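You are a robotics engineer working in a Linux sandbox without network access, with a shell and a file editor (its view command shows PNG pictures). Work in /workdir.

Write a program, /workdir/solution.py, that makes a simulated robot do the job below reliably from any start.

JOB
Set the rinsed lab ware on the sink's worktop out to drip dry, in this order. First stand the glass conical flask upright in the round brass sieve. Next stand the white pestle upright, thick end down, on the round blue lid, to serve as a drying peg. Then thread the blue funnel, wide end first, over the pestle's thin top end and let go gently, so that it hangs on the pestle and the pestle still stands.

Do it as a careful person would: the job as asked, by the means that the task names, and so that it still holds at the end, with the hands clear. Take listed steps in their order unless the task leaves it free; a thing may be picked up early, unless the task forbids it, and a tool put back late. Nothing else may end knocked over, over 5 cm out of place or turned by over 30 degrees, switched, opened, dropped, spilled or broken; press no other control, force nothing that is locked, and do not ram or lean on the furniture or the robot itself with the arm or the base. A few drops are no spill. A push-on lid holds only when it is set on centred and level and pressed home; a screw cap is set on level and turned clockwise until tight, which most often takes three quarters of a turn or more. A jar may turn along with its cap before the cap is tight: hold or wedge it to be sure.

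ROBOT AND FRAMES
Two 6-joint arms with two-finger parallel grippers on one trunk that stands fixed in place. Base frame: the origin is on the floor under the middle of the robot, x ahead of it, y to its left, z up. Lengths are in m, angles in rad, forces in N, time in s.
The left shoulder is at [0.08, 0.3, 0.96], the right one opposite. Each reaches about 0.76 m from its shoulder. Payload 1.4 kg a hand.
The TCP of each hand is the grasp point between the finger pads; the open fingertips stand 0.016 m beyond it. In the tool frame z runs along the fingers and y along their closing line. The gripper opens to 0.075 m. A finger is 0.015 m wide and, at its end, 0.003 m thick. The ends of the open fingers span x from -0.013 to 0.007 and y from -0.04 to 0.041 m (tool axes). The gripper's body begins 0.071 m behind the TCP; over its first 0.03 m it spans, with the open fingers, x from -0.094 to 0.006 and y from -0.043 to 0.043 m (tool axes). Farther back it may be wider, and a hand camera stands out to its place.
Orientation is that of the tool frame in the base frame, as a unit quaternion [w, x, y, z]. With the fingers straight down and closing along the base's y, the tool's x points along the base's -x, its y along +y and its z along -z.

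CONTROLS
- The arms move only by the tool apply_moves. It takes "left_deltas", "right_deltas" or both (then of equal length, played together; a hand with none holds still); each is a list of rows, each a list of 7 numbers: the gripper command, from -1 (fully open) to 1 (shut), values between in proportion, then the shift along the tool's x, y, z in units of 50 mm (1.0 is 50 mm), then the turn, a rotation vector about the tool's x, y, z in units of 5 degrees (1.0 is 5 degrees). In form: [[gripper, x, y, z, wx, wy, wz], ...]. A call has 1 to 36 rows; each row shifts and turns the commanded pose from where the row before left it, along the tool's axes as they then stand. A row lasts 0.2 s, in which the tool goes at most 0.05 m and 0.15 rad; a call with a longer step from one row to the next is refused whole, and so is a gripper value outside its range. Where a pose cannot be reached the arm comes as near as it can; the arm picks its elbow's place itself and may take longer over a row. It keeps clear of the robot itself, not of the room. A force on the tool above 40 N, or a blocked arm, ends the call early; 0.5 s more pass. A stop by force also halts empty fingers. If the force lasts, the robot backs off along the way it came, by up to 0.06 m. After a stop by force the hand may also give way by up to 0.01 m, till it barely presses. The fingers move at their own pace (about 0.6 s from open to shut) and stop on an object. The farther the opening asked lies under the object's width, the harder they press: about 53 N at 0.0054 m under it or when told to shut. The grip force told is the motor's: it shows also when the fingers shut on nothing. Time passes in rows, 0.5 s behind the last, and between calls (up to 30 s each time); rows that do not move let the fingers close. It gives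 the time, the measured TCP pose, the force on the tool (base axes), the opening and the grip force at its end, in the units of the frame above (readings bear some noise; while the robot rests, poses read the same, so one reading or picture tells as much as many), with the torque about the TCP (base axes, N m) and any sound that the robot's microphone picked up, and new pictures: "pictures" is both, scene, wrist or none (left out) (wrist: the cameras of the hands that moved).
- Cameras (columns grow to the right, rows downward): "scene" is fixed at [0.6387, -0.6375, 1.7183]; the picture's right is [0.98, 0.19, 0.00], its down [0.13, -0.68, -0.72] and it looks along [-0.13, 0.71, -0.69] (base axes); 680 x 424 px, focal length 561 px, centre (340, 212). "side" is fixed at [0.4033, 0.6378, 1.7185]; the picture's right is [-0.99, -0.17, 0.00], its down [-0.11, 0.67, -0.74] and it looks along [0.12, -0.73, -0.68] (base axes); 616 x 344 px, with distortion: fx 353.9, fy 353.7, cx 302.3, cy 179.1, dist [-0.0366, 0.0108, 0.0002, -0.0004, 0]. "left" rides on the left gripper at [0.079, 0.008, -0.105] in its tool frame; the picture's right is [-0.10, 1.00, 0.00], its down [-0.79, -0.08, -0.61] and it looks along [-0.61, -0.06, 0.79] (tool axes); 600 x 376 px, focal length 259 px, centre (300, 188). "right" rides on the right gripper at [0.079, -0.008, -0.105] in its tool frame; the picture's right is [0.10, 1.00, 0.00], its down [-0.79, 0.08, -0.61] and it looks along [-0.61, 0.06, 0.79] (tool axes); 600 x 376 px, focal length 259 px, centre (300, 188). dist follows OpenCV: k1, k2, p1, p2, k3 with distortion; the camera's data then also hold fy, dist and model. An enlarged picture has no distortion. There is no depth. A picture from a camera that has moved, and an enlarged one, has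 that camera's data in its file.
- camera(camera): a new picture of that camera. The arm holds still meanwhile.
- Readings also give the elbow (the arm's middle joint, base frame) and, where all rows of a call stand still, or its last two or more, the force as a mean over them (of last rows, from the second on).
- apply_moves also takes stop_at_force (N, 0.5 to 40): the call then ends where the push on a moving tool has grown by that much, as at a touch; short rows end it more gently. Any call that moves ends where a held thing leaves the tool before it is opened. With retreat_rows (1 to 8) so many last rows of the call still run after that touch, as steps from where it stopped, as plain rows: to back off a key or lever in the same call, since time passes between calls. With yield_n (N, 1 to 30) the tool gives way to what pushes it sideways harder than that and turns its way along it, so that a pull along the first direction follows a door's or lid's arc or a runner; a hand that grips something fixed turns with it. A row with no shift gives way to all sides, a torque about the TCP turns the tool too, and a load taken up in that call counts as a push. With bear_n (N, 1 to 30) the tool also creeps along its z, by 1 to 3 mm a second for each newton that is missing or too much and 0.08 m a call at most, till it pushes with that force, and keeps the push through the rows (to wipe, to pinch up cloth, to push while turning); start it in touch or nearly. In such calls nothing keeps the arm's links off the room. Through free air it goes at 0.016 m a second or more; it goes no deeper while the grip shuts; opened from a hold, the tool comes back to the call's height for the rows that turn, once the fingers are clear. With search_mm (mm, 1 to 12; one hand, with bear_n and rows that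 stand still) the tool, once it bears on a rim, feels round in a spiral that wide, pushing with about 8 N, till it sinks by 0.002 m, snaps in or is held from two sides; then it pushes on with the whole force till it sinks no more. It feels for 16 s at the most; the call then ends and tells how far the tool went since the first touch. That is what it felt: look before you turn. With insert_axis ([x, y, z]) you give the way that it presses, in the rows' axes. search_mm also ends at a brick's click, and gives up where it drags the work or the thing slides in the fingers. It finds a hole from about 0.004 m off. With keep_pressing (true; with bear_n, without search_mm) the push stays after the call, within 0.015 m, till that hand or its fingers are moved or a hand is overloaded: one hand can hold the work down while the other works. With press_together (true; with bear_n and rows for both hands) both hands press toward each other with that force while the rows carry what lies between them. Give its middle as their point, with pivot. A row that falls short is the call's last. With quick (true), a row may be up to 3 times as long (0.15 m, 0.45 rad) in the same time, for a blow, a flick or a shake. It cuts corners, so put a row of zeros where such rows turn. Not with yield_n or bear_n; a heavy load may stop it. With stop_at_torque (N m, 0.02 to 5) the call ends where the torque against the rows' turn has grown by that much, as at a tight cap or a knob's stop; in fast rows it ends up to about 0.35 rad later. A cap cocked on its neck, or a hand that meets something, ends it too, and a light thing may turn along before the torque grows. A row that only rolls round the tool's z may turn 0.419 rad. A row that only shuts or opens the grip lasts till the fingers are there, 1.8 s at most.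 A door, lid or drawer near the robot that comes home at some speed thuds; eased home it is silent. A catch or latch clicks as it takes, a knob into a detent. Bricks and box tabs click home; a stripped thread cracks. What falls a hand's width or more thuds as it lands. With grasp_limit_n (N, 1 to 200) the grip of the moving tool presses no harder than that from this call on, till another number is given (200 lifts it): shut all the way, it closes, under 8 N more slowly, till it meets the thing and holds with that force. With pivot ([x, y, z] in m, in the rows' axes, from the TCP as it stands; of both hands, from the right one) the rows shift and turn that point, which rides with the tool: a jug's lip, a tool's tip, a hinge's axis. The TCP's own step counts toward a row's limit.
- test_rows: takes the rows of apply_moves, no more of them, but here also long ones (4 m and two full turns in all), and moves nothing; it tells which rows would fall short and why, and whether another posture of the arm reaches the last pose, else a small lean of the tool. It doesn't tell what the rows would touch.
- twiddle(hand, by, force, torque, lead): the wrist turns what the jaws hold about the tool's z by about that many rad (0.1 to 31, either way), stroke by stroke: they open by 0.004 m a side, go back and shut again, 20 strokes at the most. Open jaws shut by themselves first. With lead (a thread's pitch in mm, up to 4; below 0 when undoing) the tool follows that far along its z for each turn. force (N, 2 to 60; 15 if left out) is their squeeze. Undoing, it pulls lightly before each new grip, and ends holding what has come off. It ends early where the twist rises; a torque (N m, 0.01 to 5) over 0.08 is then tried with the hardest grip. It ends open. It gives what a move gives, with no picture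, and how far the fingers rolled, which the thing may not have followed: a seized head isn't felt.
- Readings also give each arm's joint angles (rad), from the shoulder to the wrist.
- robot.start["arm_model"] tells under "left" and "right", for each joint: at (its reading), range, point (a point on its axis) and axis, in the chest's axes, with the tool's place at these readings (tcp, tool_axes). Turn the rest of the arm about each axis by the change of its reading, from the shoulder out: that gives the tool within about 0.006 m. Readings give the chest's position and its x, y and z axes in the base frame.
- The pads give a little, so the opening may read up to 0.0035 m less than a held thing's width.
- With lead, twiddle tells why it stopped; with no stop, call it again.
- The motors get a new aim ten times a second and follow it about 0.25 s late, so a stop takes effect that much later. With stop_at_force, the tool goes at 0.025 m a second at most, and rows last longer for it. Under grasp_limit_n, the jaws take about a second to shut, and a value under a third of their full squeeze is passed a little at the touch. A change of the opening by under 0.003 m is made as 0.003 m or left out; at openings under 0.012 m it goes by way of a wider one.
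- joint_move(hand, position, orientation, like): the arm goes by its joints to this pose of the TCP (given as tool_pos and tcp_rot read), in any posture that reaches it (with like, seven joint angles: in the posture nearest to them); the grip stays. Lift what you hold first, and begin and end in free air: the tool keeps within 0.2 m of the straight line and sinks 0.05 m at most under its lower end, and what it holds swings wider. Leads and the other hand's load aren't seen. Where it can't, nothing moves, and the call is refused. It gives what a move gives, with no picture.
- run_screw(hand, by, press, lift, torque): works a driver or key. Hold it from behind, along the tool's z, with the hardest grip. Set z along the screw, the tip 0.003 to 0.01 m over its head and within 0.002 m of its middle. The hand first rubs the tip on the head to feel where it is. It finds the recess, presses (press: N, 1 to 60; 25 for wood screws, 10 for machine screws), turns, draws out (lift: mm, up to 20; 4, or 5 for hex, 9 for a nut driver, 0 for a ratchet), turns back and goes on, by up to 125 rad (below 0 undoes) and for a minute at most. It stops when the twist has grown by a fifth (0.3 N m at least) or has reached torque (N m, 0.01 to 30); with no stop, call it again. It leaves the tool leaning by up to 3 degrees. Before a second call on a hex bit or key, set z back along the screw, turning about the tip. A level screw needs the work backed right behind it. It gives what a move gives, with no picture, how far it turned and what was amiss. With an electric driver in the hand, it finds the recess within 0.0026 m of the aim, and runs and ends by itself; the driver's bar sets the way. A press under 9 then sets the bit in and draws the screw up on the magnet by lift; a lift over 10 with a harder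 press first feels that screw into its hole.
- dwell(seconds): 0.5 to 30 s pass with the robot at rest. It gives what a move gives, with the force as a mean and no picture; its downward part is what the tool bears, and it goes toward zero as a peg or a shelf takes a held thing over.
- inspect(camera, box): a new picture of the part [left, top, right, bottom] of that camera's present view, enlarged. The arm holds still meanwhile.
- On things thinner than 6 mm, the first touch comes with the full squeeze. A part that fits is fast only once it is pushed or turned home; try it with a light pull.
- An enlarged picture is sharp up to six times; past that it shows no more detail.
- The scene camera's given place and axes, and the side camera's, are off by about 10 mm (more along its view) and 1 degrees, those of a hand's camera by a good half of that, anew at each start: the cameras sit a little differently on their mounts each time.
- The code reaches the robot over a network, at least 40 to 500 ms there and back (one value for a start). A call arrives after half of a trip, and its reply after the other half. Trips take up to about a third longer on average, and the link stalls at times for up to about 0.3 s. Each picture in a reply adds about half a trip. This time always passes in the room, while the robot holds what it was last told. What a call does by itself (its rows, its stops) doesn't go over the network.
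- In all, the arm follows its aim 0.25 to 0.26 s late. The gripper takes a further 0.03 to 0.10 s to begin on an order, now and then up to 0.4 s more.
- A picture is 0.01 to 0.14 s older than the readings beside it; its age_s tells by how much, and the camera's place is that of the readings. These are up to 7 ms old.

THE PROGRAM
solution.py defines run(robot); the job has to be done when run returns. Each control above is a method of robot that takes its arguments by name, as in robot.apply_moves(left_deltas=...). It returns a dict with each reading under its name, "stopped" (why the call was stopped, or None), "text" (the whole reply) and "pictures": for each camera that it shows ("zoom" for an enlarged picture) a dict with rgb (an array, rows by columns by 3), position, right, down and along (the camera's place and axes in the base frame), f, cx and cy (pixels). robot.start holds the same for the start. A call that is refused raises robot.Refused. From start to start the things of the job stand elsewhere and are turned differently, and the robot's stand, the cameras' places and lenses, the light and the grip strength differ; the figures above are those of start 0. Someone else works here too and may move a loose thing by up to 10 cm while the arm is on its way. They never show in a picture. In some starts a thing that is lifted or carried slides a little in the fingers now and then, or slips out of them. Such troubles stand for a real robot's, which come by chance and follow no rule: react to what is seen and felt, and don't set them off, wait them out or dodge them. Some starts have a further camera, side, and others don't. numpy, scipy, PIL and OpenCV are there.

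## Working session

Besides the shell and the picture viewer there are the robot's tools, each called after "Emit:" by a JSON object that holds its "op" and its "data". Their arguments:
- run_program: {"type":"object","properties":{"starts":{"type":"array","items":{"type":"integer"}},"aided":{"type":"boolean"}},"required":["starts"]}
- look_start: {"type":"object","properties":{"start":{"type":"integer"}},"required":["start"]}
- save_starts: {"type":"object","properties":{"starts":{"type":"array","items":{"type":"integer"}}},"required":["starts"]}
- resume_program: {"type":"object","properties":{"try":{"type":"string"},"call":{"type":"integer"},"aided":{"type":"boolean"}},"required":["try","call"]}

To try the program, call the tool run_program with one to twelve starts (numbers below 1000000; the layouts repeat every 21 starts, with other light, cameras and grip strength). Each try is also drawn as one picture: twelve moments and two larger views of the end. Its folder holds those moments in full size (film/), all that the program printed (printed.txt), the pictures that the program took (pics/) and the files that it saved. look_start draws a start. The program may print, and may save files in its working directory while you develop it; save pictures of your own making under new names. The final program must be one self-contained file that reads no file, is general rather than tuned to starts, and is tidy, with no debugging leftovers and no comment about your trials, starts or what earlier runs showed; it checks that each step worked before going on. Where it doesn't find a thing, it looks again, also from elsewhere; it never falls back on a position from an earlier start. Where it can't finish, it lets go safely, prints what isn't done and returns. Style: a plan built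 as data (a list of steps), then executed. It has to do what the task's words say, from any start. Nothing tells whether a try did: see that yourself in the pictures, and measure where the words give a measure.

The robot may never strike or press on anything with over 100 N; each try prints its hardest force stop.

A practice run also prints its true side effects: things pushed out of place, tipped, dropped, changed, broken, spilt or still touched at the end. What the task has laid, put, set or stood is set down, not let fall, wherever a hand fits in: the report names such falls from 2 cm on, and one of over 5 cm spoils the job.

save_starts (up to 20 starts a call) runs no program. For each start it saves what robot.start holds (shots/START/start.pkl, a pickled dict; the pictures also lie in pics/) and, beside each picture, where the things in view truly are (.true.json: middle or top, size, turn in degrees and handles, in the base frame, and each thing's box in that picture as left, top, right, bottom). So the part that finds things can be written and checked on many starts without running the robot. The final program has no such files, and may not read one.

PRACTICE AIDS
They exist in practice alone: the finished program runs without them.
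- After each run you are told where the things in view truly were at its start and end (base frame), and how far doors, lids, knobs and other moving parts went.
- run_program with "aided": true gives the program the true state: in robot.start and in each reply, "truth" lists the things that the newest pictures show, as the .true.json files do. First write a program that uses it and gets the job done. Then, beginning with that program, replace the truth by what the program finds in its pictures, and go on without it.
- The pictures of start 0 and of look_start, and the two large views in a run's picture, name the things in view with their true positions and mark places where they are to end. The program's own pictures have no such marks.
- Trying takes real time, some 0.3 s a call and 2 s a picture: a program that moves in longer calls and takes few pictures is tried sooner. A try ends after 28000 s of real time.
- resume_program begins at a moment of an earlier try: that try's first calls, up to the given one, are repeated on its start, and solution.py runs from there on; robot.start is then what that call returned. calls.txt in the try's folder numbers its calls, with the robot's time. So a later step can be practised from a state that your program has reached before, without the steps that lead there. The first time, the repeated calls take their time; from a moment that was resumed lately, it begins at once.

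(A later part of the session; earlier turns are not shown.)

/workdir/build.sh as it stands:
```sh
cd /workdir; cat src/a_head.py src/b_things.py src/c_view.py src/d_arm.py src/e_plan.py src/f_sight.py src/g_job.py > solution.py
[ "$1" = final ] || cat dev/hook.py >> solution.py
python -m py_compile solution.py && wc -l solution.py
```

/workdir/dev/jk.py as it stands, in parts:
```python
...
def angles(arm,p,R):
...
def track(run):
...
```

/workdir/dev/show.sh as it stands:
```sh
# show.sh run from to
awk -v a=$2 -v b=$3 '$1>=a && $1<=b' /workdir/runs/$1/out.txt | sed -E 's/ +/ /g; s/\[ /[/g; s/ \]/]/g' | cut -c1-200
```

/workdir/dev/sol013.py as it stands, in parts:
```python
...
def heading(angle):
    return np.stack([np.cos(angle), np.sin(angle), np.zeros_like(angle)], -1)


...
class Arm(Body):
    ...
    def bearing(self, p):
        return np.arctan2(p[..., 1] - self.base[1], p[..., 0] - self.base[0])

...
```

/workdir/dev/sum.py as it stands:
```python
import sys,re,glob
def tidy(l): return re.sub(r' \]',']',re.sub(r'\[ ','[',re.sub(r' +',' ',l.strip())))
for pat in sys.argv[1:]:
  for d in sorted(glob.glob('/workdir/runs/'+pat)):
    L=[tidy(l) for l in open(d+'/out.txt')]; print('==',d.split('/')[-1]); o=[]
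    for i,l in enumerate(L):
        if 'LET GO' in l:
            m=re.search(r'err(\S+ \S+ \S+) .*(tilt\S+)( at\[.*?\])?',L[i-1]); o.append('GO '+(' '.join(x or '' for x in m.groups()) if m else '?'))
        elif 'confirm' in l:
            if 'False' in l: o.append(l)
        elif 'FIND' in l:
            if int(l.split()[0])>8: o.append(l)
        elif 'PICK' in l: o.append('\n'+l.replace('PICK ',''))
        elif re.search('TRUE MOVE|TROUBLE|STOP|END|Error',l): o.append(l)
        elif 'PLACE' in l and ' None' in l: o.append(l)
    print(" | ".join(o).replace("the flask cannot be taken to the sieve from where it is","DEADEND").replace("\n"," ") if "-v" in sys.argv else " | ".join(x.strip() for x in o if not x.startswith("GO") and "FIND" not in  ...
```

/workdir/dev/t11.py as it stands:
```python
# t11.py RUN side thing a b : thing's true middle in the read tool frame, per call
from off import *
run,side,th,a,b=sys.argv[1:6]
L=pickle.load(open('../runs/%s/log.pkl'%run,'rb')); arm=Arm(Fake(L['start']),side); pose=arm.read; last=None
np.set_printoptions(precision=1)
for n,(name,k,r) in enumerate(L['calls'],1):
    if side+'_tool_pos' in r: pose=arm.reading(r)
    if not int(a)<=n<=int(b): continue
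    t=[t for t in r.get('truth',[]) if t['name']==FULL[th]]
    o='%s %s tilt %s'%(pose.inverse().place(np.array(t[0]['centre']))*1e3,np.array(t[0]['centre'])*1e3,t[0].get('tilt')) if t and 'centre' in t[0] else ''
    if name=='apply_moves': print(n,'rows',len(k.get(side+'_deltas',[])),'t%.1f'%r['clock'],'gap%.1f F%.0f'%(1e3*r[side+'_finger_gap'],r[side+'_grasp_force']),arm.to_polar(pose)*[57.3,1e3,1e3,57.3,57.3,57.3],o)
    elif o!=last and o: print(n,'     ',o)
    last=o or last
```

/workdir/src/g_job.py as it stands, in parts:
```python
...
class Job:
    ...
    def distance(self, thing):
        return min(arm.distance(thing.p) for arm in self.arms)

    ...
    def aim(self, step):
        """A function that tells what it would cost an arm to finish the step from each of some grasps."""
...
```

```bash
cd /workdir/dev; cat > t12.py <<'EOF'
from jk import *
np.set_printoptions(precision=1)
for run in sorted(glob.glob('../runs/013*'))+['../runs/011_start31','../runs/011_start9','../runs/011_start17']:
    D={'left':[],'right':[]}; prev={}
    for n,a,q,gap in track(run.split('/')[-1]):
        qa,La=angles(a,a.aim.p,a.aim.R); qr,Lr=angles(a,a.read.p,a.read.R)
        b=a.bearing(a.read.p); lat=(a.aim.p-a.read.p)@heading(b+np.pi/2)
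        if a.name in prev and a.distance(a.read.p)>.33: D[a.name].append((b,a.distance(a.read.p),lat,np.clip((b-prev[a.name])/.005,-1,1)))
        prev[a.name]=b
    o=run[-7:]
    for s,d in D.items():
        if len(d)<15: continue
        d=np.array(d); X=np.c_[np.ones(len(d)),d[:,0],d[:,3]]*d[:,1:2]; c=np.linalg.lstsq(X,d[:,2],rcond=None)[0]
        o+='  %s n%d mean%.1f sd%.1f fit%s res%.1f'%(s[0],len(d),1e3*d[:,2].mean(),1e3*d[:,2].std(),c*1e3,1e3*(X@c-d[:,2]).std())
    print(o)
EOF
python t12.py
```

```text
start12  l n27 mean-0.1 sd1.5 fit[ 5.  13.5  1.9] res0.9  r n77 mean-0.1 sd1.0 fit[ 0.1 -1.1  1.6] res0.9
start40  l n36 mean2.2 sd2.0 fit[ 7.4 13.8  3.1] res1.4
start41  l n81 mean-0.4 sd1.5 fit[-0.9  1.   3.5] res1.1
start43  l n32 mean1.2 sd1.9 fit[3.1 7.8 4.8] res1.0  r n50 mean0.8 sd1.3 fit[1.1 0.5 2.9] res0.9
start44  l n78 mean0.4 sd1.4 fit[1.  2.7 3. ] res0.9
start46  l n30 mean0.7 sd1.0 fit[-1.2 -4.7  1.3] res0.7  r n95 mean0.1 sd1.7 fit[ 1.5 -4.1  3.3] res1.3
start49  l n56 mean0.7 sd1.1 fit[ 1.2 -1.3  2.6] res0.8
_start5  l n62 mean0.4 sd1.3 fit[0.6 1.4 3. ] res0.7  r n27 mean0.4 sd1.4 fit[ 2.7 -5.3  2.3] res0.7
start50  l n26 mean0.7 sd0.8 fit[0.7 0.1 2.4] res0.5  r n56 mean0.6 sd1.3 fit[ 1.3 -0.6  2.6] res0.9
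start53  r n95 mean-0.4 sd1.6 fit[-2.4  3.8  2.9] res1.1
start55  l n79 mean0.9 sd1.4 fit[ 1.2 -0.5  3.4] res0.9
start56  l n80 mean1.3 sd1.2 fit[ 1.8 -1.2  1.8] res1.2
start31  l n85 mean1.2 sd1.6 fit[1.7 0.8 3.1] res1.3
_start9  l n35 mean1.2 sd1.1 fit[ 0.2 -2.7  2.4] res0.8  r n79 mean-0.9 sd1.4 fit[-0.2 -3.5  3. ] res0.9
start17  r n84 mean0.3 sd1.2 fit[ 1.3 -2.7  1.8] res1.0
```

```bash
cd /workdir; sh build.sh
```

```text
1400 solution.py
```

Emit:
{"op": "run_program", "data": {"starts": [61,57,60,62,63,64,65,66,71,76,77,78], "aided": true}}

```text
start 61: the program ran to its end; ended at 453 s after 387 calls; force stops 0; side effects: none; picture: runs/016_start61/film.png
truly, at the start (base frame, m): conical flask middle [0.784, 0.025, 0.982], turned 75.0 degrees; test sieve middle [0.57, 0.193, 0.937], turned -97.0 degrees; porcelain pestle middle [0.777, -0.129, 0.97], turned -123.0 degrees; quicklime tub lid middle [0.573, -0.03, 0.916], turned -180.0 degrees; funnel middle [0.661, -0.227, 0.972], turned -172.0 degrees
truly, at the end (base frame, m): conical flask middle [0.557, 0.199, 0.994], turned 79.0 degrees; test sieve middle [0.57, 0.193, 0.937], turned -97.0 degrees; porcelain pestle middle [0.576, -0.029, 0.974], turned -98.0 degrees; quicklime tub lid middle [0.574, -0.03, 0.916], turned 180.0 degrees; funnel middle [0.567, -0.034, 1.025], turned -150.0 degrees
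truly, parts that move: lime remover bottle trigger turns from 0 (shut) to 20 (open) degrees: -0 at the start, -0 to -0 on the way, -0 at the end
the fingers fall short of the flask

start 57: the program ran to its end; ended at 285 s after 240 calls; force stops 0; side effects: none; picture: runs/016_start57/film.png
truly, at the start (base frame, m): conical flask middle [0.647, 0.163, 0.982], turned -48.0 degrees; test sieve middle [0.709, 0.413, 0.937], turned -135.0 degrees; porcelain pestle middle [0.631, 0.04, 0.97], turned 48.0 degrees; quicklime tub lid middle [0.525, 0.281, 0.916], turned 135.0 degrees; funnel middle [0.452, 0.065, 0.972], turned -93.0 degrees; lime remover bottle middle [0.666, -0.115, 1.045], turned 135.0 degrees; cupboard door middle [0.493, 0.3, 0.515], turned to 0.0 degrees (shut 0.0, open 94.0); lime remover bottle trigger middle [0.692, -0.141, 1.135], turned to -0.0 degrees (shut 0.0, open 20.0)
truly, at the end (base frame, m): conical flask middle [0.707, 0.416, 0.994], turned -26.0 degrees; test sieve middle [0.709, 0.413, 0.937], turned -135.0 degrees; porcelain pestle middle [0.526, 0.282, 0.974], turned 81.0 degrees; quicklime tub lid middle [0.526, 0.28, 0.916], turned 135.0 degrees; funnel middle [0.53, 0.272, 1.026], turned -65.0 degrees
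truly, parts that move: cupboard door turns from 0 (shut) to 94 (open) degrees: 0 at the start, 0 to 0 on the way, 0 at the end; lime remover bottle trigger turns from 0 (shut) to 20 (open) degrees: -0 at the start, -0 to -0 on the way, -0 at the end

start 60: the program ran to its end; ended at 259 s after 251 calls; force stops 0; side effects: none; picture: runs/016_start60/film.png
truly, at the start (base frame, m): conical flask middle [0.752, 0.172, 0.982], turned 172.0 degrees; test sieve middle [0.512, 0.207, 0.935], turned -88.0 degrees; porcelain pestle middle [0.747, -0.075, 0.97], turned -135.0 degrees; quicklime tub lid middle [0.539, 0.02, 0.916], turned -180.0 degrees; funnel middle [0.516, -0.155, 0.972], turned 172.0 degrees
truly, at the end (base frame, m): conical flask middle [0.501, 0.21, 0.992], turned -157.0 degrees; test sieve middle [0.512, 0.207, 0.935], turned -88.0 degrees; porcelain pestle middle [0.541, 0.021, 0.974], turned -100.0 degrees; quicklime tub lid middle [0.539, 0.02, 0.916], turned 180.0 degrees; funnel middle [0.531, 0.019, 1.025], turned -171.0 degrees
truly, parts that move: tap lever turns from 0 (shut) to 40 (open) degrees: -0 at the start, -0 to -0 on the way, -0 at the end; tap spout turns from 0 (shut) to 60 (open) degrees: 0 at the start, 0 to 0 on the way, 0 at the end; lime remover bottle trigger turns from 0 (shut) to 20 (open) degrees: -0 at the start, -0 to -0 on the way, -0 at the end

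start 62: the program ran to its end; ended at 651 s after 868 calls; force stops 0; side effects: conical flask tipped; conical flask was dropped, not set down; conical flask was let fall 9 cm into its place; picture: runs/016_start62/film.png
truly, at the start (base frame, m): conical flask middle [0.805, 0.15, 0.982], turned 113.0 degrees; test sieve middle [0.749, 0.352, 0.937], turned -127.0 degrees; porcelain pestle middle [0.517, -0.054, 0.97], turned -177.0 degrees; quicklime tub lid middle [0.546, 0.256, 0.916], turned 131.0 degrees; funnel middle [0.448, 0.058, 0.972], turned -23.0 degrees; lime remover bottle middle [0.682, -0.181, 1.045], turned 135.0 degrees; lime remover bottle trigger middle [0.708, -0.207, 1.135], turned to -0.0 degrees (shut 0.0, open 20.0); cupboard door middle [0.493, 0.3, 0.515], turned to 0.0 degrees (shut 0.0, open 94.0)
truly, at the end (base frame, m): conical flask middle [0.806, 0.122, 0.94], turned -148.0 degrees; test sieve middle [0.749, 0.352, 0.937], turned -127.0 degrees; porcelain pestle middle [0.517, -0.054, 0.97], turned -177.0 degrees; quicklime tub lid middle [0.546, 0.256, 0.916], turned 131.0 degrees; funnel middle [0.448, 0.058, 0.972], turned -23.0 degrees
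truly, parts that move: lime remover bottle trigger turns from 0 (shut) to 20 (open) degrees: -0 at the start, -0 to -0 on the way, -0 at the end; cupboard door turns from 0 (shut) to 94 (open) degrees: 0 at the start, 0 to 0 on the way, 0 at the end; tap lever turns from 0 (shut) to 40 (open) degrees: -0 at the start, -0 to -0 on the way, -0 at the end
the left arm stopped: stopped in row 9 (left hand): the held thing left the tool; the commanded pose is now the measured one
not found standing: flask
not found standing: flask
not found standing: flask
not found standing: flask
not found standing: flask
not found standing: flask
not found standing: flask
not found standing: flask
not found standing: flask
not found standing: flask
not found standing: flask
not found standing: flask
not found standing: flask
not found standing: flask
Not done: stand the flask upright in the sieve
Not done: stand the pestle upright on the lid
Not done: hang the funnel on the pestle

start 63: the program ran to its end; ended at 248 s after 257 calls; force stops 0; side effects: none; picture: runs/016_start63/film.png
truly, at the start (base frame, m): conical flask middle [0.734, 0.037, 0.982], turned 56.0 degrees; test sieve middle [0.552, 0.2, 0.935], turned -180.0 degrees; porcelain pestle middle [0.714, -0.201, 0.97], turned -6.0 degrees; quicklime tub lid middle [0.5, 0.006, 0.916], turned 175.0 degrees; funnel middle [0.666, -0.101, 0.972], turned -5.0 degrees
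truly, at the end (base frame, m): conical flask middle [0.538, 0.205, 0.992], turned 44.0 degrees; test sieve middle [0.552, 0.2, 0.935], turned -180.0 degrees; porcelain pestle middle [0.501, 0.007, 0.974], turned 22.0 degrees; quicklime tub lid middle [0.501, 0.006, 0.916], turned 175.0 degrees; funnel middle [0.511, 0.009, 1.026], turned 11.0 degrees
truly, parts that move: lime remover bottle trigger turns from 0 (shut) to 20 (open) degrees: -0 at the start, -0 to -0 on the way, -0 at the end

start 64: the program ran to its end; ended at 210 s after 251 calls; force stops 0; side effects: none; picture: runs/016_start64/film.png
truly, at the start (base frame, m): conical flask middle [0.773, 0.002, 0.982], turned -46.0 degrees; test sieve middle [0.628, 0.234, 0.937], turned -96.0 degrees; porcelain pestle middle [0.636, -0.119, 0.97], turned 56.0 degrees; quicklime tub lid middle [0.515, 0.021, 0.916], turned 174.0 degrees; funnel middle [0.508, -0.172, 0.972], turned -73.0 degrees
truly, at the end (base frame, m): conical flask middle [0.599, 0.238, 0.994], turned -30.0 degrees; test sieve middle [0.628, 0.234, 0.937], turned -96.0 degrees; porcelain pestle middle [0.515, 0.022, 0.974], turned 53.0 degrees; quicklime tub lid middle [0.515, 0.021, 0.916], turned 174.0 degrees; funnel middle [0.521, 0.014, 1.025], turned -54.0 degrees
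truly, parts that move: lime remover bottle trigger turns from 0 (shut) to 20 (open) degrees: -0 at the start, -0 to -0 on the way, -0 at the end

start 65: the program ran to its end; ended at 289 s after 242 calls; force stops 0; side effects: none; picture: runs/016_start65/film.png
truly, at the start (base frame, m): conical flask middle [0.742, 0.029, 0.982], turned -90.0 degrees; test sieve middle [0.697, 0.371, 0.935], turned 61.0 degrees; porcelain pestle middle [0.474, 0.012, 0.97], turned -159.0 degrees; quicklime tub lid middle [0.544, 0.219, 0.916], turned 135.0 degrees; funnel middle [0.4, 0.132, 0.972], turned 144.0 degrees; lime remover bottle middle [0.686, -0.177, 1.045], turned 135.0 degrees; lime remover bottle trigger middle [0.712, -0.203, 1.135], turned to -0.0 degrees (shut 0.0, open 20.0); cupboard door middle [0.493, 0.3, 0.515], turned to 0.0 degrees (shut 0.0, open 94.0)
truly, at the end (base frame, m): conical flask middle [0.682, 0.37, 0.992], turned -52.0 degrees; test sieve middle [0.697, 0.371, 0.935], turned 61.0 degrees; porcelain pestle middle [0.546, 0.219, 0.974], turned -154.0 degrees; quicklime tub lid middle [0.545, 0.219, 0.916], turned 135.0 degrees; funnel middle [0.537, 0.223, 1.025], turned 161.0 degrees
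truly, parts that move: lime remover bottle trigger turns from 0 (shut) to 20 (open) degrees: -0 at the start, -0 to -0 on the way, -0 at the end; cupboard door turns from 0 (shut) to 94 (open) degrees: 0 at the start, 0 to 0 on the way, 0 at the end

start 66: the program ran to its end; ended at 299 s after 259 calls; force stops 8, the hardest at 40 N; side effects: none; picture: runs/016_start66/film.png
truly, at the start (base frame, m): conical flask middle [0.773, 0.102, 0.982], turned 68.0 degrees; test sieve middle [0.572, 0.192, 0.937], turned -95.0 degrees; porcelain pestle middle [0.731, -0.077, 0.97], turned -95.0 degrees; quicklime tub lid middle [0.593, -0.03, 0.916], turned -180.0 degrees; funnel middle [0.568, -0.208, 0.972], turned 44.0 degrees
truly, at the end (base frame, m): conical flask middle [0.573, 0.191, 0.994], turned 71.0 degrees; test sieve middle [0.571, 0.192, 0.937], turned -95.0 degrees; porcelain pestle middle [0.595, -0.03, 0.974], turned -86.0 degrees; quicklime tub lid middle [0.595, -0.029, 0.916], turned 180.0 degrees; funnel middle [0.6, -0.021, 1.026], turned 62.0 degrees
truly, parts that move: lime remover bottle trigger turns from 0 (shut) to 20 (open) degrees: -0 at the start, -0 to -0 on the way, -0 at the end
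the left arm stopped: stopped in row 7 (left hand): the force on the tool passed its limit at 40 N (the readings are from after the stop); the commanded pose is now the measured one
the left arm stopped: stopped in row 4 (left hand): the force on the tool passed its limit at 40 N (the readings are from after the stop); the commanded pose is now the measured one
the left arm stopped: stopped in row 6 (left hand): the force on the tool passed its limit at 40 N (the readings are from after the stop); the commanded pose is now the measured one
the left arm stopped: stopped in row 5 (left hand): the force on the tool passed its limit at 40 N (the readings are from after the stop); the commanded pose is now the measured one
the left arm stopped: stopped in row 5 (left hand): the force on the tool passed its limit at 40 N (the readings are from after the stop); the commanded pose is now the measured one
the left arm stopped: stopped in row 7 (left hand): the force on the tool passed its limit at 40 N (the readings are from after the stop); the commanded pose is now the measured one
the left arm stopped: stopped in row 8 (left hand): the force on the tool passed its limit at 40 N (the readings are from after the stop); the commanded pose is now the measured one
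the left arm stopped: stopped in row 4 (left hand): the force on the tool passed its limit at 40 N (the readings are from after the stop); the commanded pose is now the measured one

start 71: the program ran to its end; ended at 256 s after 253 calls; force stops 0; side effects: none; picture: runs/016_start71/film.png
truly, at the start (base frame, m): conical flask middle [0.656, 0.071, 0.982], turned -82.0 degrees; test sieve middle [0.512, 0.25, 0.935], turned -180.0 degrees; porcelain pestle middle [0.662, -0.141, 0.97], turned -52.0 degrees; quicklime tub lid middle [0.512, 0.07, 0.916], turned -180.0 degrees; funnel middle [0.518, -0.147, 0.972], turned 88.0 degrees
truly, at the end (base frame, m): conical flask middle [0.514, 0.251, 0.992], turned -68.0 degrees; test sieve middle [0.512, 0.25, 0.935], turned -180.0 degrees; porcelain pestle middle [0.513, 0.071, 0.974], turned -47.0 degrees; quicklime tub lid middle [0.513, 0.071, 0.916], turned 180.0 degrees; funnel middle [0.51, 0.08, 1.026], turned 110.0 degrees
truly, parts that move: lime remover bottle trigger turns from 0 (shut) to 20 (open) degrees: -0 at the start, -0 to -0 on the way, -0 at the end

start 76: the program ran to its end; ended at 308 s after 281 calls; force stops 0; side effects: none; picture: runs/016_start76/film.png
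truly, at the start (base frame, m): conical flask middle [0.775, 0.184, 0.982], turned -162.0 degrees; test sieve middle [0.716, 0.486, 0.935], turned 135.0 degrees; porcelain pestle middle [0.618, 0.106, 0.97], turned -143.0 degrees; quicklime tub lid middle [0.602, 0.319, 0.916], turned -143.0 degrees; funnel middle [0.44, 0.248, 0.972], turned -125.0 degrees
truly, at the end (base frame, m): conical flask middle [0.702, 0.482, 0.992], turned -143.0 degrees; test sieve middle [0.716, 0.486, 0.935], turned 135.0 degrees; porcelain pestle middle [0.603, 0.319, 0.974], turned -117.0 degrees; quicklime tub lid middle [0.602, 0.319, 0.916], turned -143.0 degrees; funnel middle [0.599, 0.31, 1.026], turned -116.0 degrees
truly, parts that move: lime remover bottle trigger turns from 0 (shut) to 20 (open) degrees: -0 at the start, -0 to -0 on the way, -0 at the end
the left arm stopped: stopped in row 7 (left hand): the held thing left the tool; the commanded pose is now the measured one
the pestle is not seen in the hand

start 77: the program ran to its end; ended at 218 s after 240 calls; force stops 0; side effects: none; picture: runs/016_start77/film.png
truly, at the start (base frame, m): conical flask middle [0.61, 0.085, 0.982], turned 22.0 degrees; test sieve middle [0.702, 0.377, 0.935], turned 12.0 degrees; porcelain pestle middle [0.542, -0.017, 0.97], turned 153.0 degrees; quicklime tub lid middle [0.521, 0.234, 0.916], turned 34.0 degrees; funnel middle [0.41, 0.099, 0.972], turned 135.0 degrees; lime remover bottle middle [0.672, -0.191, 1.045], turned 135.0 degrees; lime remover bottle trigger middle [0.698, -0.217, 1.135], turned to -0.0 degrees (shut 0.0, open 20.0); cupboard door middle [0.493, 0.3, 0.515], turned to 0.0 degrees (shut 0.0, open 94.0)
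truly, at the end (base frame, m): conical flask middle [0.702, 0.379, 0.992], turned 51.0 degrees; test sieve middle [0.702, 0.377, 0.935], turned 12.0 degrees; porcelain pestle middle [0.522, 0.234, 0.974], turned 158.0 degrees; quicklime tub lid middle [0.521, 0.234, 0.916], turned 34.0 degrees; funnel middle [0.513, 0.238, 1.025], turned 157.0 degrees
truly, parts that move: lime remover bottle trigger turns from 0 (shut) to 20 (open) degrees: -0 at the start, -0 to -0 on the way, -0 at the end; cupboard door turns from 0 (shut) to 94 (open) degrees: 0 at the start, 0 to 0 on the way, 0 at the end

start 78: the program ran to its end; ended at 279 s after 242 calls; force stops 0; side effects: none; picture: runs/016_start78/film.png
truly, at the start (base frame, m): conical flask middle [0.647, 0.163, 0.982], turned -48.0 degrees; test sieve middle [0.709, 0.413, 0.937], turned -135.0 degrees; porcelain pestle middle [0.631, 0.04, 0.97], turned 48.0 degrees; quicklime tub lid middle [0.525, 0.281, 0.916], turned 135.0 degrees; funnel middle [0.452, 0.065, 0.972], turned -93.0 degrees; lime remover bottle middle [0.666, -0.115, 1.045], turned 135.0 degrees; cupboard door middle [0.493, 0.3, 0.515], turned to 0.0 degrees (shut 0.0, open 94.0); lime remover bottle trigger middle [0.692, -0.141, 1.135], turned to -0.0 degrees (shut 0.0, open 20.0)
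truly, at the end (base frame, m): conical flask middle [0.708, 0.413, 0.994], turned -26.0 degrees; test sieve middle [0.709, 0.413, 0.937], turned -135.0 degrees; porcelain pestle middle [0.526, 0.283, 0.974], turned 80.0 degrees; quicklime tub lid middle [0.526, 0.281, 0.916], turned 135.0 degrees; funnel middle [0.53, 0.274, 1.026], turned -65.0 degrees; lime remover bottle middle [0.666, -0.115, 1.045], turned 135.0 degrees
truly, parts that move: cupboard door turns from 0 (shut) to 94 (open) degrees: 0 at the start, 0 to 0 on the way, 0 at the end; lime remover bottle trigger turns from 0 (shut) to 20 (open) degrees: -0 at the start, -0 to -0 on the way, -0 at the end
```

```bash
cd /workdir; python dev/sum.py '016*' | cut -c1-1200 | sed 's/stopped in row [0-9]* (left hand): the force on the tool passed its limit at 40 N (the readings are from after the stop); the commanded pose is now the measured one/FORCE/g; s/stopped in row [0-9]* (left hand): the held thing left the tool; the commanded pose is now the measured one/LEFT/g' | cut -c1-600; sh dev/show.sh 016_start62 28 100 | cut -c1-170
```

```text
== 016_start57
30 flask left r0.597 pitch14 [122. -2.] yaw0 | 240 END sim 282 real 626 cpu 41 pics 154
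== 016_start60
30 flask left r0.713 pitch4 [122. -2.] yaw-32 | 251 END sim 257 real 608 cpu 41 pics 154
== 016_start61
30 flask left r0.774 pitch-12 [132. 14.] yaw10 | 59 TROUBLE the fingers fall short of the flask | 110 TRUE MOVE flask [-3. 2. 0.] tilt 0 to [780. 27. 982.] hands [558, 108] | 112 TRUE MOVE flask [-9. 5. 0.] tilt 0 to [771. 32. 982.] hands [555, 114] | 113 TRUE MOVE flask [-10. 2. 0.] tilt 0 to [761. 34. 982.] hands [545, 108] | 114 TRUE MOVE flask [-11. 3. 0.] tilt 0 to [750. 37. 982.] hands [535, 107] | 115 TRUE MOVE flask [-9. 1. 0.] tilt 0 to [741. 38. 982.] hands [525, 107] | 116 TRUE MOVE flask [-12. 3. 0.] tilt 0 to [729. 41. 982.] hands [516, 108] | 126 PLACE funnel None gap14.6 [26. 11
== 016_start62
30 flask left r0.768 pitch0 [122. 8.7] yaw0 | 61 STOP LEFT None | 61 TROUBLE the left arm stopped: LEFT | 97 TROUBLE not found standing: flask | 131 TROUBLE not found standing: flask | 144 confirm flask False [356. 18. 910.] true [806. 122. 940.] | 168 TROUBLE not found standing: flask | 181 confirm flask False [356. 18. 910.] true [806. 122. 940.] | 185 confirm flask False [496. -18. 910.] true [806. 122. 940.] | 192 confirm flask False [352.8 12. 910.] true [806. 122. 940.] | 200 confirm flask False [336. -410. 910.] true [806. 122. 940.] | 214 confirm flask False [720. -242. 910.] true [806
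== 016_start63
30 flask left r0.723 pitch4 [122. 3.3] yaw20 | 257 END sim 246 real 606 cpu 43 pics 164
== 016_start64
30 flask left r0.773 pitch-8 [132. 8.7] yaw0 | 158 TRUE MOVE lid [3. 2. 0.] tilt 0 to [518. 23. 916.] hands [376, 95] | 160 TRUE MOVE lid [-3. -2. 0.] tilt 0 to [515. 21. 916.] hands [377, 95] | 251 END sim 208 real 515 cpu 40 pics 154
== 016_start65
30 flask left r0.733 pitch4 [122. 3.3] yaw-10 | 242 END sim 286 real 635 cpu 41 pics 151
== 016_start66
30 flask left r0.744 pitch14 [122. 14.] yaw0 | 60 STOP FORCE None | 60 TROUBLE the left arm stopped: FORCE | 61 STOP FORCE None | 62 STOP FORCE None | 63 STOP FORCE None | 64 STOP FORCE None | 65 STOP stopped in row 7 (left hand): the force on the tool passed its limit at 40 
== 016_start71
30 flask left r0.642 pitch26 [122. -2.] yaw0 | 253 END sim 254 real 577 cpu 43 pics 158
== 016_start76
30 flask left r0.727 pitch8 [122. -2.] yaw0 | 126 STOP LEFT None | 126 TROUBLE the left arm stopped: LEFT | 166 TROUBLE the pestle is not seen in the hand | 281 END sim 306 real 703 cpu 46 pics 181
== 016_start77
30 flask left r0.592 pitch20 [122. -2.] yaw0 | 240 END sim 216 real 543 cpu 41 pics 154
== 016_start78
30 flask left r0.598 pitch14 [122. -2.] yaw0 | 242 END sim 276 real 616 cpu 40 pics 154
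 30 sc:fu14,pe28 si:fu7,pe26 ri:fu5,fl10,pe26 le:fu9,pe23 pestle err[-2.7 -1.5 0.2] sd[2.5 1.2 0.9] tilt0.1/0 arm[3. -2. 3.][-1.5 -0.3 3.3]
 30 confirm pestle True [520. -62. 910.] true [517. -54. 970.]
 30 PICK flask left r0.768 pitch0 [122. 8.7] yaw0
 34 sc:si27,fu20,li23,fl46,pe24 le:si6,fl26,pe23 arm[1. -4. 1.][-0.7 -0.3 3.1]
 37 ri:si26,fu29,li26,fl33,pe20 le:si4,fl18 arm[4. -7. -1.][-0.3 -0.1 3.3]
 40 ri:si25,fu28,li26,fl27,pe17 le:fl16 arm[3. -9. -2.][-0.3 -0.2 3.2]
 45 sc:si2,fl46 si:si6,fl17 ri:si8,fl28 le:fl12 flask err[-0.2 -2.4 0.2] sd[1.2 2.1 0.8] tilt0.0/0 arm[3. -10. -2.][-0.3 -0.3 2.9]
 45 again flask left r0.768 pitch0 [122. 8.7] yaw0
 47 slide miss [-0.9 0.7 0.3 0.1 0.3 0.] lead [0.9 1. -9.2 -0. 0.7 0.]
 49 slide miss [-1.5 0.1 -1.2 0.2 0.5 -0.] lead [0.9 0.3 -4.3 0.2 0.2 -0.2]
 51 sc:si3,fl40 le:fl16 flask err[0. -2.3 0.3] sd[1.4 2.2 0.8] tilt0.0/0 arm[2. -10. -2.][-0.3 -0.2 2.7]
 53 slide miss [-0.7 -1. -1.2 0.1 0.3 -0.] lead [1.3 -2. -8. 0.4 0.6 -0.2]
 55 sc:si4,fl29 le:fl16 flask err[0.2 -2. 0.3] sd[1.5 2.2 0.8] tilt0.1/0 arm[3. -12. -3.][-0.6 -0.3 2.6]
 57 slide miss [3.6 -0.7 2.9 0. -0.6 0.1] lead [-2. 0.5 34.2 -0.7 -4. 0.1]
 60 sc:si2,fl40 ri:si7,fl29 le:fl14 flask err[0.8 -2.1 0.7] sd[1.9 2.4 1.1] tilt1.9/1 arm[4. -11. -3.][-0.5 -0.2 2.5]
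 60 PLACE flask sieve gap36.3 [-1.5 123.7 6.7] cost2
 61 STOP stopped in row 9 (left hand): the held thing left the tool; the commanded pose is now the measured one None
 61 TROUBLE the left arm stopped: stopped in row 9 (left hand): the held thing left the tool; the commanded pose is now the measured one
 61 LET GO
 64 FIND ['flask'] 0.13
 69 FIND ['flask'] 0.65
 73 FIND ['flask'] 0.3
 79 FIND ['flask'] 0.65
 83 FIND ['flask'] 0.3
 89 FIND ['flask'] 0.65
 93 FIND ['flask'] 0.3
 97 TROUBLE not found standing: flask
 97 FIND ['flask'] 0.13
```

View /workdir/runs/016_start62/film.png

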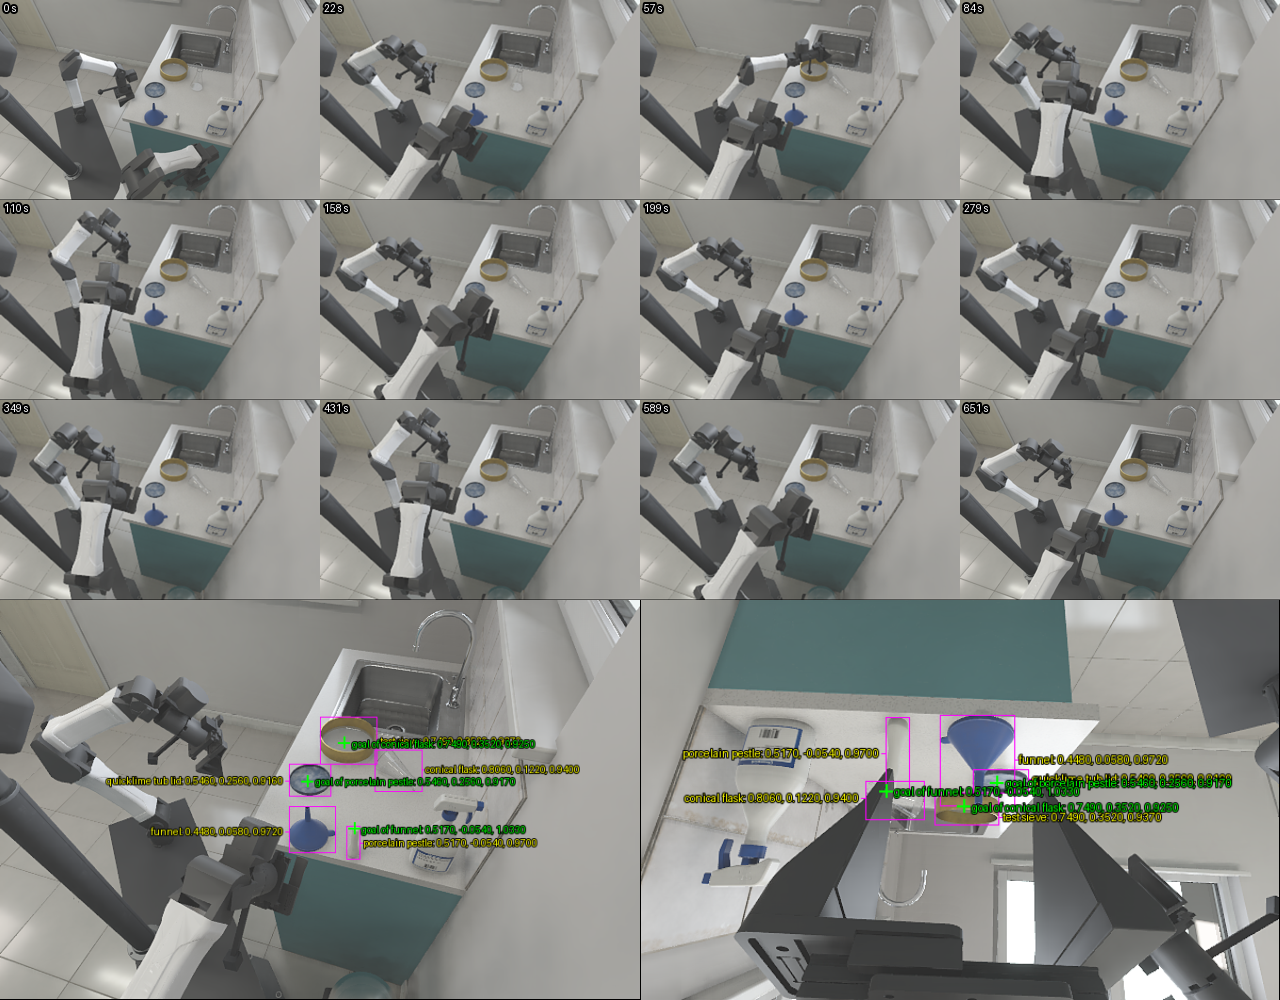

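```bash
cd /workdir/dev; python t11.py 016_start62 left flask 53 66; python - <<'EOF'
import pickle
for run,ns in(('016_start62',[61]),('016_start76',[126]),('016_start66',[59,60,61,67,68])):
    L=pickle.load(open('../runs/%s/log.pkl'%run,'rb'))
    for n in ns:
        name,k,r=L['calls'][n-1]; print(run,n,name,len(k.get('left_deltas',[])),r.get('left_force'),r.get('left_ft_torque'),r.get('left_tool_pos'),r.get('left_joint angles'),r.get('sound'))
EOF
echo; python t11.py 016_start76 left pestle 118 168; sh show.sh 016_start76 158 175 | cut -c1-170
```

```text
53 rows 3 t46.8 gap74.9 F0 [ -11.   755.5 1035.2   -1.2   -0.1   -2.8] [53.4 -2.1  4.5] [805. 150. 982.] tilt 0
56 rows 1 t49.2 gap36.3 F50 [ -11.1  756.4 1035.9   -1.2   -0.    -2.7] [53.  -1.   3.7] [805. 150. 983.] tilt 0
57 rows 9 t51.7 gap36.3 F50 [ -11.1  752.7 1058.    -1.2    0.5   -2.8] [56.1 -1.5  4. ] [ 801.  150. 1002.] tilt 1
58       [55.1 -1.8  3. ] [ 800.  150. 1003.] tilt 1
61 rows 9 t56.1 gap0.0 F38 [  -5.8  708.7 1126.2   -0.9   -0.7   -2.9] [191.7 -92.   50.7] [806. 122. 940.] tilt 99
62 rows 1 t57.1 gap5.9 F0 [  -5.7  708.7 1126.2   -0.7   -0.7   -3. ] [192.  -91.7  50.4] [806. 122. 940.] tilt 99
63 rows 1 t58.3 gap74.9 F0 [  -5.7  709.1 1126.6   -0.7   -0.9   -2.9] [192.3 -92.2  49.5] [806. 122. 940.] tilt 99
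64 rows 8 t60.5 gap74.9 F0 [  -5.7  648.4 1125.9   -0.7   11.5   -3. ] [164.9 -93.  147.6] [806. 122. 940.] tilt 99
016_start62 61 apply_moves 9 [-0.8, 1.1, 0.1] [0.03, 0.03, 0.0] [0.765, 0.229, 1.1262] [0.093, 0.846, 0.0, 0.836, -0.124, 1.55, 0.051] None
016_start76 126 apply_moves 10 [2.2, -0.1, -2.4] [-0.02, 0.02, 0.05] [0.6369, 0.1696, 1.0744] [0.23, 0.431, 0.0, 1.377, 0.126, 1.585, -0.059] None
016_start66 59 apply_moves 1 [7.2, -1.9, 2.4] [0.05, 0.07, 0.0] [0.7541, 0.1004, 1.0636] [0.286, 0.998, 0.0, 0.654, 0.065, 1.604, 0.033] None
016_start66 60 apply_moves 7 [3.4, -1.1, -0.7] [0.02, 0.09, -0.01] [0.75, 0.1025, 1.1071] [0.284, 1.007, 0.0, 0.499, 0.173, 1.606, 0.031] None
016_start66 61 apply_moves 9 [7.1, -2.1, 1.3] [0.01, 0.12, 0.0] [0.7478, 0.1025, 1.0745] [0.286, 1.038, 0.0, 0.483, 0.251, 1.604, 0.033] None
016_start66 67 apply_moves 9 [11.2, -4.1, 2.5] [0.03, 0.09, 0.04] [0.7188, 0.113, 1.0686] [0.281, 0.981, 0.0, 0.473, 0.478, 1.6, 0.031] None
016_start66 68 apply_moves 9 [-8.9, 3.0, -7.6] [0.02, 0.04, 0.07] [0.7065, 0.1156, 1.1048] [0.283, 0.911, 0.0, 0.482, 0.506, 1.597, 0.031] None

118 rows 6 t134.1 gap75.1 F0 [ -19.6  593.1 1015.1    1.1   23.8    4. ] [42.5  1.6 15.9] [618. 106. 970.] tilt 0
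121 rows 1 t136.6 gap17.3 F52 [ -19.6  595.  1016.6    1.1   23.6    4. ] [44.6  1.  14.7] [618. 106. 970.] tilt 0
122 rows 7 t138.8 gap16.0 F52 [ -19.6  591.3 1044.1    1.2   23.1    4.1] [67.6 -1.8 22.9] [613. 106. 973.] tilt 1
124       [66.7 -1.7 22.5] [613. 106. 974.] tilt 1
126 rows 10 t142.9 gap0.0 F36 [ -12.7  591.3 1074.4    0.4   20.8    3.7] [ 98.5 -36.6  29. ] [622. 142. 970.] tilt 0
127 rows 1 t144.1 gap5.9 F0 [ -12.8  591.3 1074.     0.4   20.8    3.7] [ 98.5 -36.5  27.9] [621. 142. 970.] tilt 0
128 rows 1 t145.5 gap75.1 F0 [ -12.8  591.3 1074.     0.4   20.8    3.7] [ 98.5 -36.4  27.9] [621. 142. 970.] tilt 0
129 rows 8 t148.0 gap75.1 F0 [ -12.8  535.2 1100.8    0.4   20.6    3.7] [104.  -37.4  89.4] [621. 142. 970.] tilt 0
138 rows 4 t154.5 gap75.1 F0 [ -14.6  531.  1092.2   -0.3   21.8    3.6] [ 93.4 -17.4  93.2] [621. 142. 970.] tilt 0
141 rows 4 t157.4 gap75.1 F0 [ -15.9  527.2 1053.4    1.    23.8    4.2] [53.9 -3.2 84.4] [621. 142. 970.] tilt 0
146 rows 4 t161.5 gap75.1 F0 [ -16.1  529.  1039.5    1.2   24.5    4.4] [41.1 -0.1 77.7] [621. 142. 970.] tilt 0
147 rows 6 t163.5 gap75.1 F0 [ -16.2  557.2 1020.9    1.7   25.2    4.4] [35.4  1.  44.7] [621. 142. 970.] tilt 0
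148 rows 3 t165.0 gap75.1 F0 [ -16.1  561.9 1028.4    1.6   24.2    4.2] [44.9  0.2 42.9] [621. 142. 970.] tilt 0
151 rows 5 t167.9 gap75.1 F0 [ -16.2  586.2 1013.2    1.2   24.3    3.8] [41.1  2.4 14.6] [621. 142. 970.] tilt 0
154 rows 1 t170.5 gap17.6 F52 [ -16.2  586.4 1013.5    1.    24.2    3.8] [41.2  1.1 14.7] [621. 141. 970.] tilt 1
155 rows 7 t172.7 gap16.7 F52 [ -16.1  584.8 1042.8    1.1   23.6    3.8] [65.7 -2.  31.5] [625. 139. 970.] tilt 1
159       [64.8 -1.9 31.1] [625. 139. 971.] tilt 1
162       [64.6 -2.9 31.3] [625. 138. 971.] tilt 1
167 rows 6 t181.6 gap16.7 F52 [ -16.2  583.7 1062.     1.    23.6    3.8] [65.5 -2.  32.5] [625. 139. 989.] tilt 1
168 rows 5 t183.8 gap16.7 F52 [ -12.9  582.2 1063.7   -1.2   23.6    4.4] [65.3 -3.8 31.8] [631. 171. 991.] tilt 1
158 sc:pe-8 ri:si8,li15,pe-6 le:pe0 pestle err[-5. 1.8 30.] sd[3.7 3.5 3.4] tilt0.7/1 arm[0. 1. -7.][0.9 1.8 -3.7]
162 sc:pe-7 si:pe4 ri:si8,li16,pe-16 le:pe5 pestle err[-12.4 19.3 23.7] sd[1.8 1.7 2.] tilt5.9/1 arm[-0. 0. -7.][0.7 1.8 -3.8]
166 sc:fu4,pe1 si:pe9 ri:si7,li16,pe-21 le:pe-5 pestle err[-14.3 22.5 22.4] sd[3.7 5.5 7.5] tilt15.5/1 arm[-0. 0. -7.][0.7 1.7 -3.8]
166 TROUBLE the pestle is not seen in the hand
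167 PLACE pestle lid gap16.7 [35.6 108.4 -23.6] cost0
170 si:si32,fu26,li32,fl36,pe14 le:pe-4 arm[-1. 2. -9.][0.6 1.8 -3.7]
173 si:si32,fu27,li30,fl37,pe25 le:pe2 arm[-3. 2. -10.][0.7 1.9 -3.8]
```

```bash
cd /workdir/dev; sh show.sh 016_start66 28 100 | sed 's/stopped in row \([0-9]*\) (left hand): the force on the tool passed its limit at 40 N (the readings are from after the stop); the commanded pose is now the measured one/FORCE \1/g' | cut -c1-170; python t11.py 016_start66 left flask 55 72;
```

```text
 30 sc:fu4,li8,pe23 si:li12,fl7,pe19 ri:fu6,li10,fl13,pe8 le:li12,pe19 pestle err[-0. -0.3 -0.] sd[0.5 1.1 0.4] tilt0.1/0 arm[1. 10. -11.][1.1 5. 1.7]
 30 confirm pestle True [732. -82. 910.] true [731. -77. 970.]
 30 PICK flask left r0.744 pitch14 [122. 14.] yaw0
 34 sc:si25,fu28,li35,fl39,pe13 le:si15,fu28,li36,fl22,pe26 arm[5. 6. -18.][1.3 5.4 2.]
 37 ri:si26,fu32,li36,fl13,pe7 le:fu2,li9,fl31,pe40 arm[9. 3. -23.][1.3 5. 1.8]
 40 ri:si24,fu32,li36,fl16,pe13 le:fl12,pe33 arm[11. 1. -23.][1.1 5.7 2.]
 45 sc:fl44 si:si4,fl44 ri:si7,fl18 le:fl7 flask err[0.3 -0.2 0.5] sd[1.3 1.6 0.5] tilt0.0/0 arm[11. 1. -24.][1.1 5.7 1.9]
 45 again flask left r0.744 pitch14 [122. 8.7] yaw0
 46 slide miss [-0.1 -0.5 0.2 0.1 0.1 0.1] lead [3.6 2.4 -2.9 -0. -0.1 0.5]
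 48 slide miss [-0.6 -1.4 -2.3 -0.1 -0.1 -0.3] lead [1.5 0.5 -8.1 0.2 0.8 0.3]
 50 si:si6,fl35 le:fl11 flask err[0.3 -0.3 0.6] sd[1.4 1.7 0.6] tilt0.0/0 arm[11. 1. -25.][1.2 5.7 2.]
 56 slide miss [1.2 0.3 -1.5 0.1 0.4 -0.1] lead [-0.1 0.4 13. -0.2 -0.9 -0.1]
 58 ri:fl14 le:fl15 flask err[0.4 -1. 0.5] sd[1.6 1.7 0.6] tilt0.0/0 arm[12. 2. -26.][1.4 5.7 2.]
 60 STOP FORCE 7 None
 60 TROUBLE the left arm stopped: FORCE 7
 61 STOP FORCE 4 None
 62 STOP FORCE 6 None
 63 STOP FORCE 5 None
 64 STOP FORCE 5 None
 65 STOP FORCE 7 None
 66 STOP FORCE 8 None
 67 STOP FORCE 4 None
 68 PLACE flask sieve gap35.2 [14.2 125.2 11.2] cost0
 71 ri:si25,fu32,li36,fl20,pe6 le:fl14 arm[16. 2. -10.][1.5 6.4 0.8]
 74 ri:si18,fu33,li36,fl10,pe3 le:fl16,pe15 arm[11. -1. -22.][0.3 6.9 1.4]
 79 sc:si17,li8,fl41 si:si26,li7,fl42 ri:si22,li11,fl26 le:fl17,pe16 flask err[0. -0.2 1.4] sd[0.5 0.6 0.5] tilt3.1/3 at[9.1 -2.8 69.] arm[15. 1. -24.][1.4 6.5 1.7]
 81 slide miss [1.8 -1.5 0.2 0.1 0.2 -0.3] lead [3.6 -2.5 3.9 0.4 0. -0.1]
 84 sc:si19,li5,fl44 si:si26,li7,fl42 le:fl17,pe24 flask err[0.4 -0.4 0.2] sd[0.5 0.6 0.7] tilt1.2/1 at[-1. 4.7 56.7] arm[15. 2. -23.][1.3 6.2 2.1]
 87 slide miss [0.6 -0.1 1.1 0.1 0.1 0.1] lead [5. -1.5 -0.4 -0.3 -0.1 -0.1]
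 91 sc:si16,fl37 si:si24,li7,fl27 ri:si22,li7,fl21 le:fl19,pe37 flask err[0.5 -0.5 0.8] sd[0.5 0.5 0.5] tilt0.2/0 at[-0.7 -1.8 7.3] arm[14. 1. -22.][1.4 5.8 1.8]
 96 slide miss [-1.1 0.6 -2. 0.3 1. -0.] lead [-1.6 0.9 -9.2 0.6 2. -0.]
100 sc:si17,fl38 si:si23,li6,fl28 ri:si22,li7,fl17 le:fl18,pe35 flask err[0.5 -0.3 0.3] sd[0.5 0.5 0.5] tilt1.1/1 at[3.8 -0.9 0.8] arm[15. 1. -23.][1.3 6. 2.1]
100 LET GO
55 rows 3 t62.2 gap75.0 F0 [ -16.   723.8 1061.5    1.6    8.    -1.7] [76.3  7.5 27.3] [773. 102. 982.] tilt 0
56 rows 3 t63.6 gap75.0 F0 [ -16.1  723.7 1060.8    1.7    8.    -1.7] [75.5  8.8 27.2] [773. 102. 982.] tilt 0
59 rows 1 t66.6 gap35.2 F50 [ -16.   722.3 1063.6    1.7    8.5   -1.6] [77.2  9.9 27.2] [771. 104. 983.] tilt 1
60 rows 7 t69.4 gap35.2 F50 [ -16.   717.8 1107.1    1.7    6.3   -1.6] [119.5   9.4  18.8] [757. 107. 986.] tilt 3
61 rows 9 t70.9 gap35.2 F50 [ -16.   715.7 1074.5    1.7   11.6   -1.5] [87.   9.6 20.4] [752. 109. 985.] tilt 4
62 rows 9 t72.8 gap35.2 F50 [ -16.   711.4 1058.     1.7   14.9   -1.4] [69.   9.2 19.8] [747. 111. 986.] tilt 6
63 rows 9 t74.6 gap35.2 F50 [ -15.9  708.5 1081.8    1.6   12.6   -1.3] [93.3  9.  21.1] [743. 112. 986.] tilt 7
64 rows 9 t76.5 gap35.2 F50 [ -16.   705.2 1070.7    1.6   15.    -1.3] [81.1  8.6 20.1] [738. 113. 987.] tilt 8
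65 rows 9 t78.6 gap35.2 F49 [ -15.9  698.1 1062.8    1.6   18.    -1.3] [72.2  7.2 19.5] [729. 115. 988.] tilt 10
66 rows 9 t80.8 gap35.2 F49 [ -15.9  684.6 1072.     1.5   20.4   -1.3] [80.8  7.4 20.5] [711. 120. 989.] tilt 14
67 rows 9 t82.3 gap35.2 F50 [ -15.8  684.9 1068.6    1.5   20.8   -1.2] [77.2  6.8 20.5] [712. 120. 989.] tilt 14
68 rows 9 t85.0 gap35.2 F50 [ -15.9  672.4 1104.8    1.4   18.9   -1.3] [78.6  7.3 22.7] [ 704.  122. 1023.] tilt 11
69 rows 8 t87.9 gap35.2 F49 [ -16.6  615.1 1174.4    0.9   17.5   -1.3] [12.9  9.4 16.3] [ 663.  130. 1157.] tilt 1
70       [24.7  9.3 22.3] [ 665.  129. 1144.] tilt 3
71       [50.7  9.6 29.4] [ 664.  129. 1117.] tilt 6
72 rows 8 t91.7 gap35.2 F49 [ -15.9  537.1 1146.1    1.9    8.3   -0. ] [74.2  8.6 32.2] [ 599.  156. 1068.] tilt 1
```

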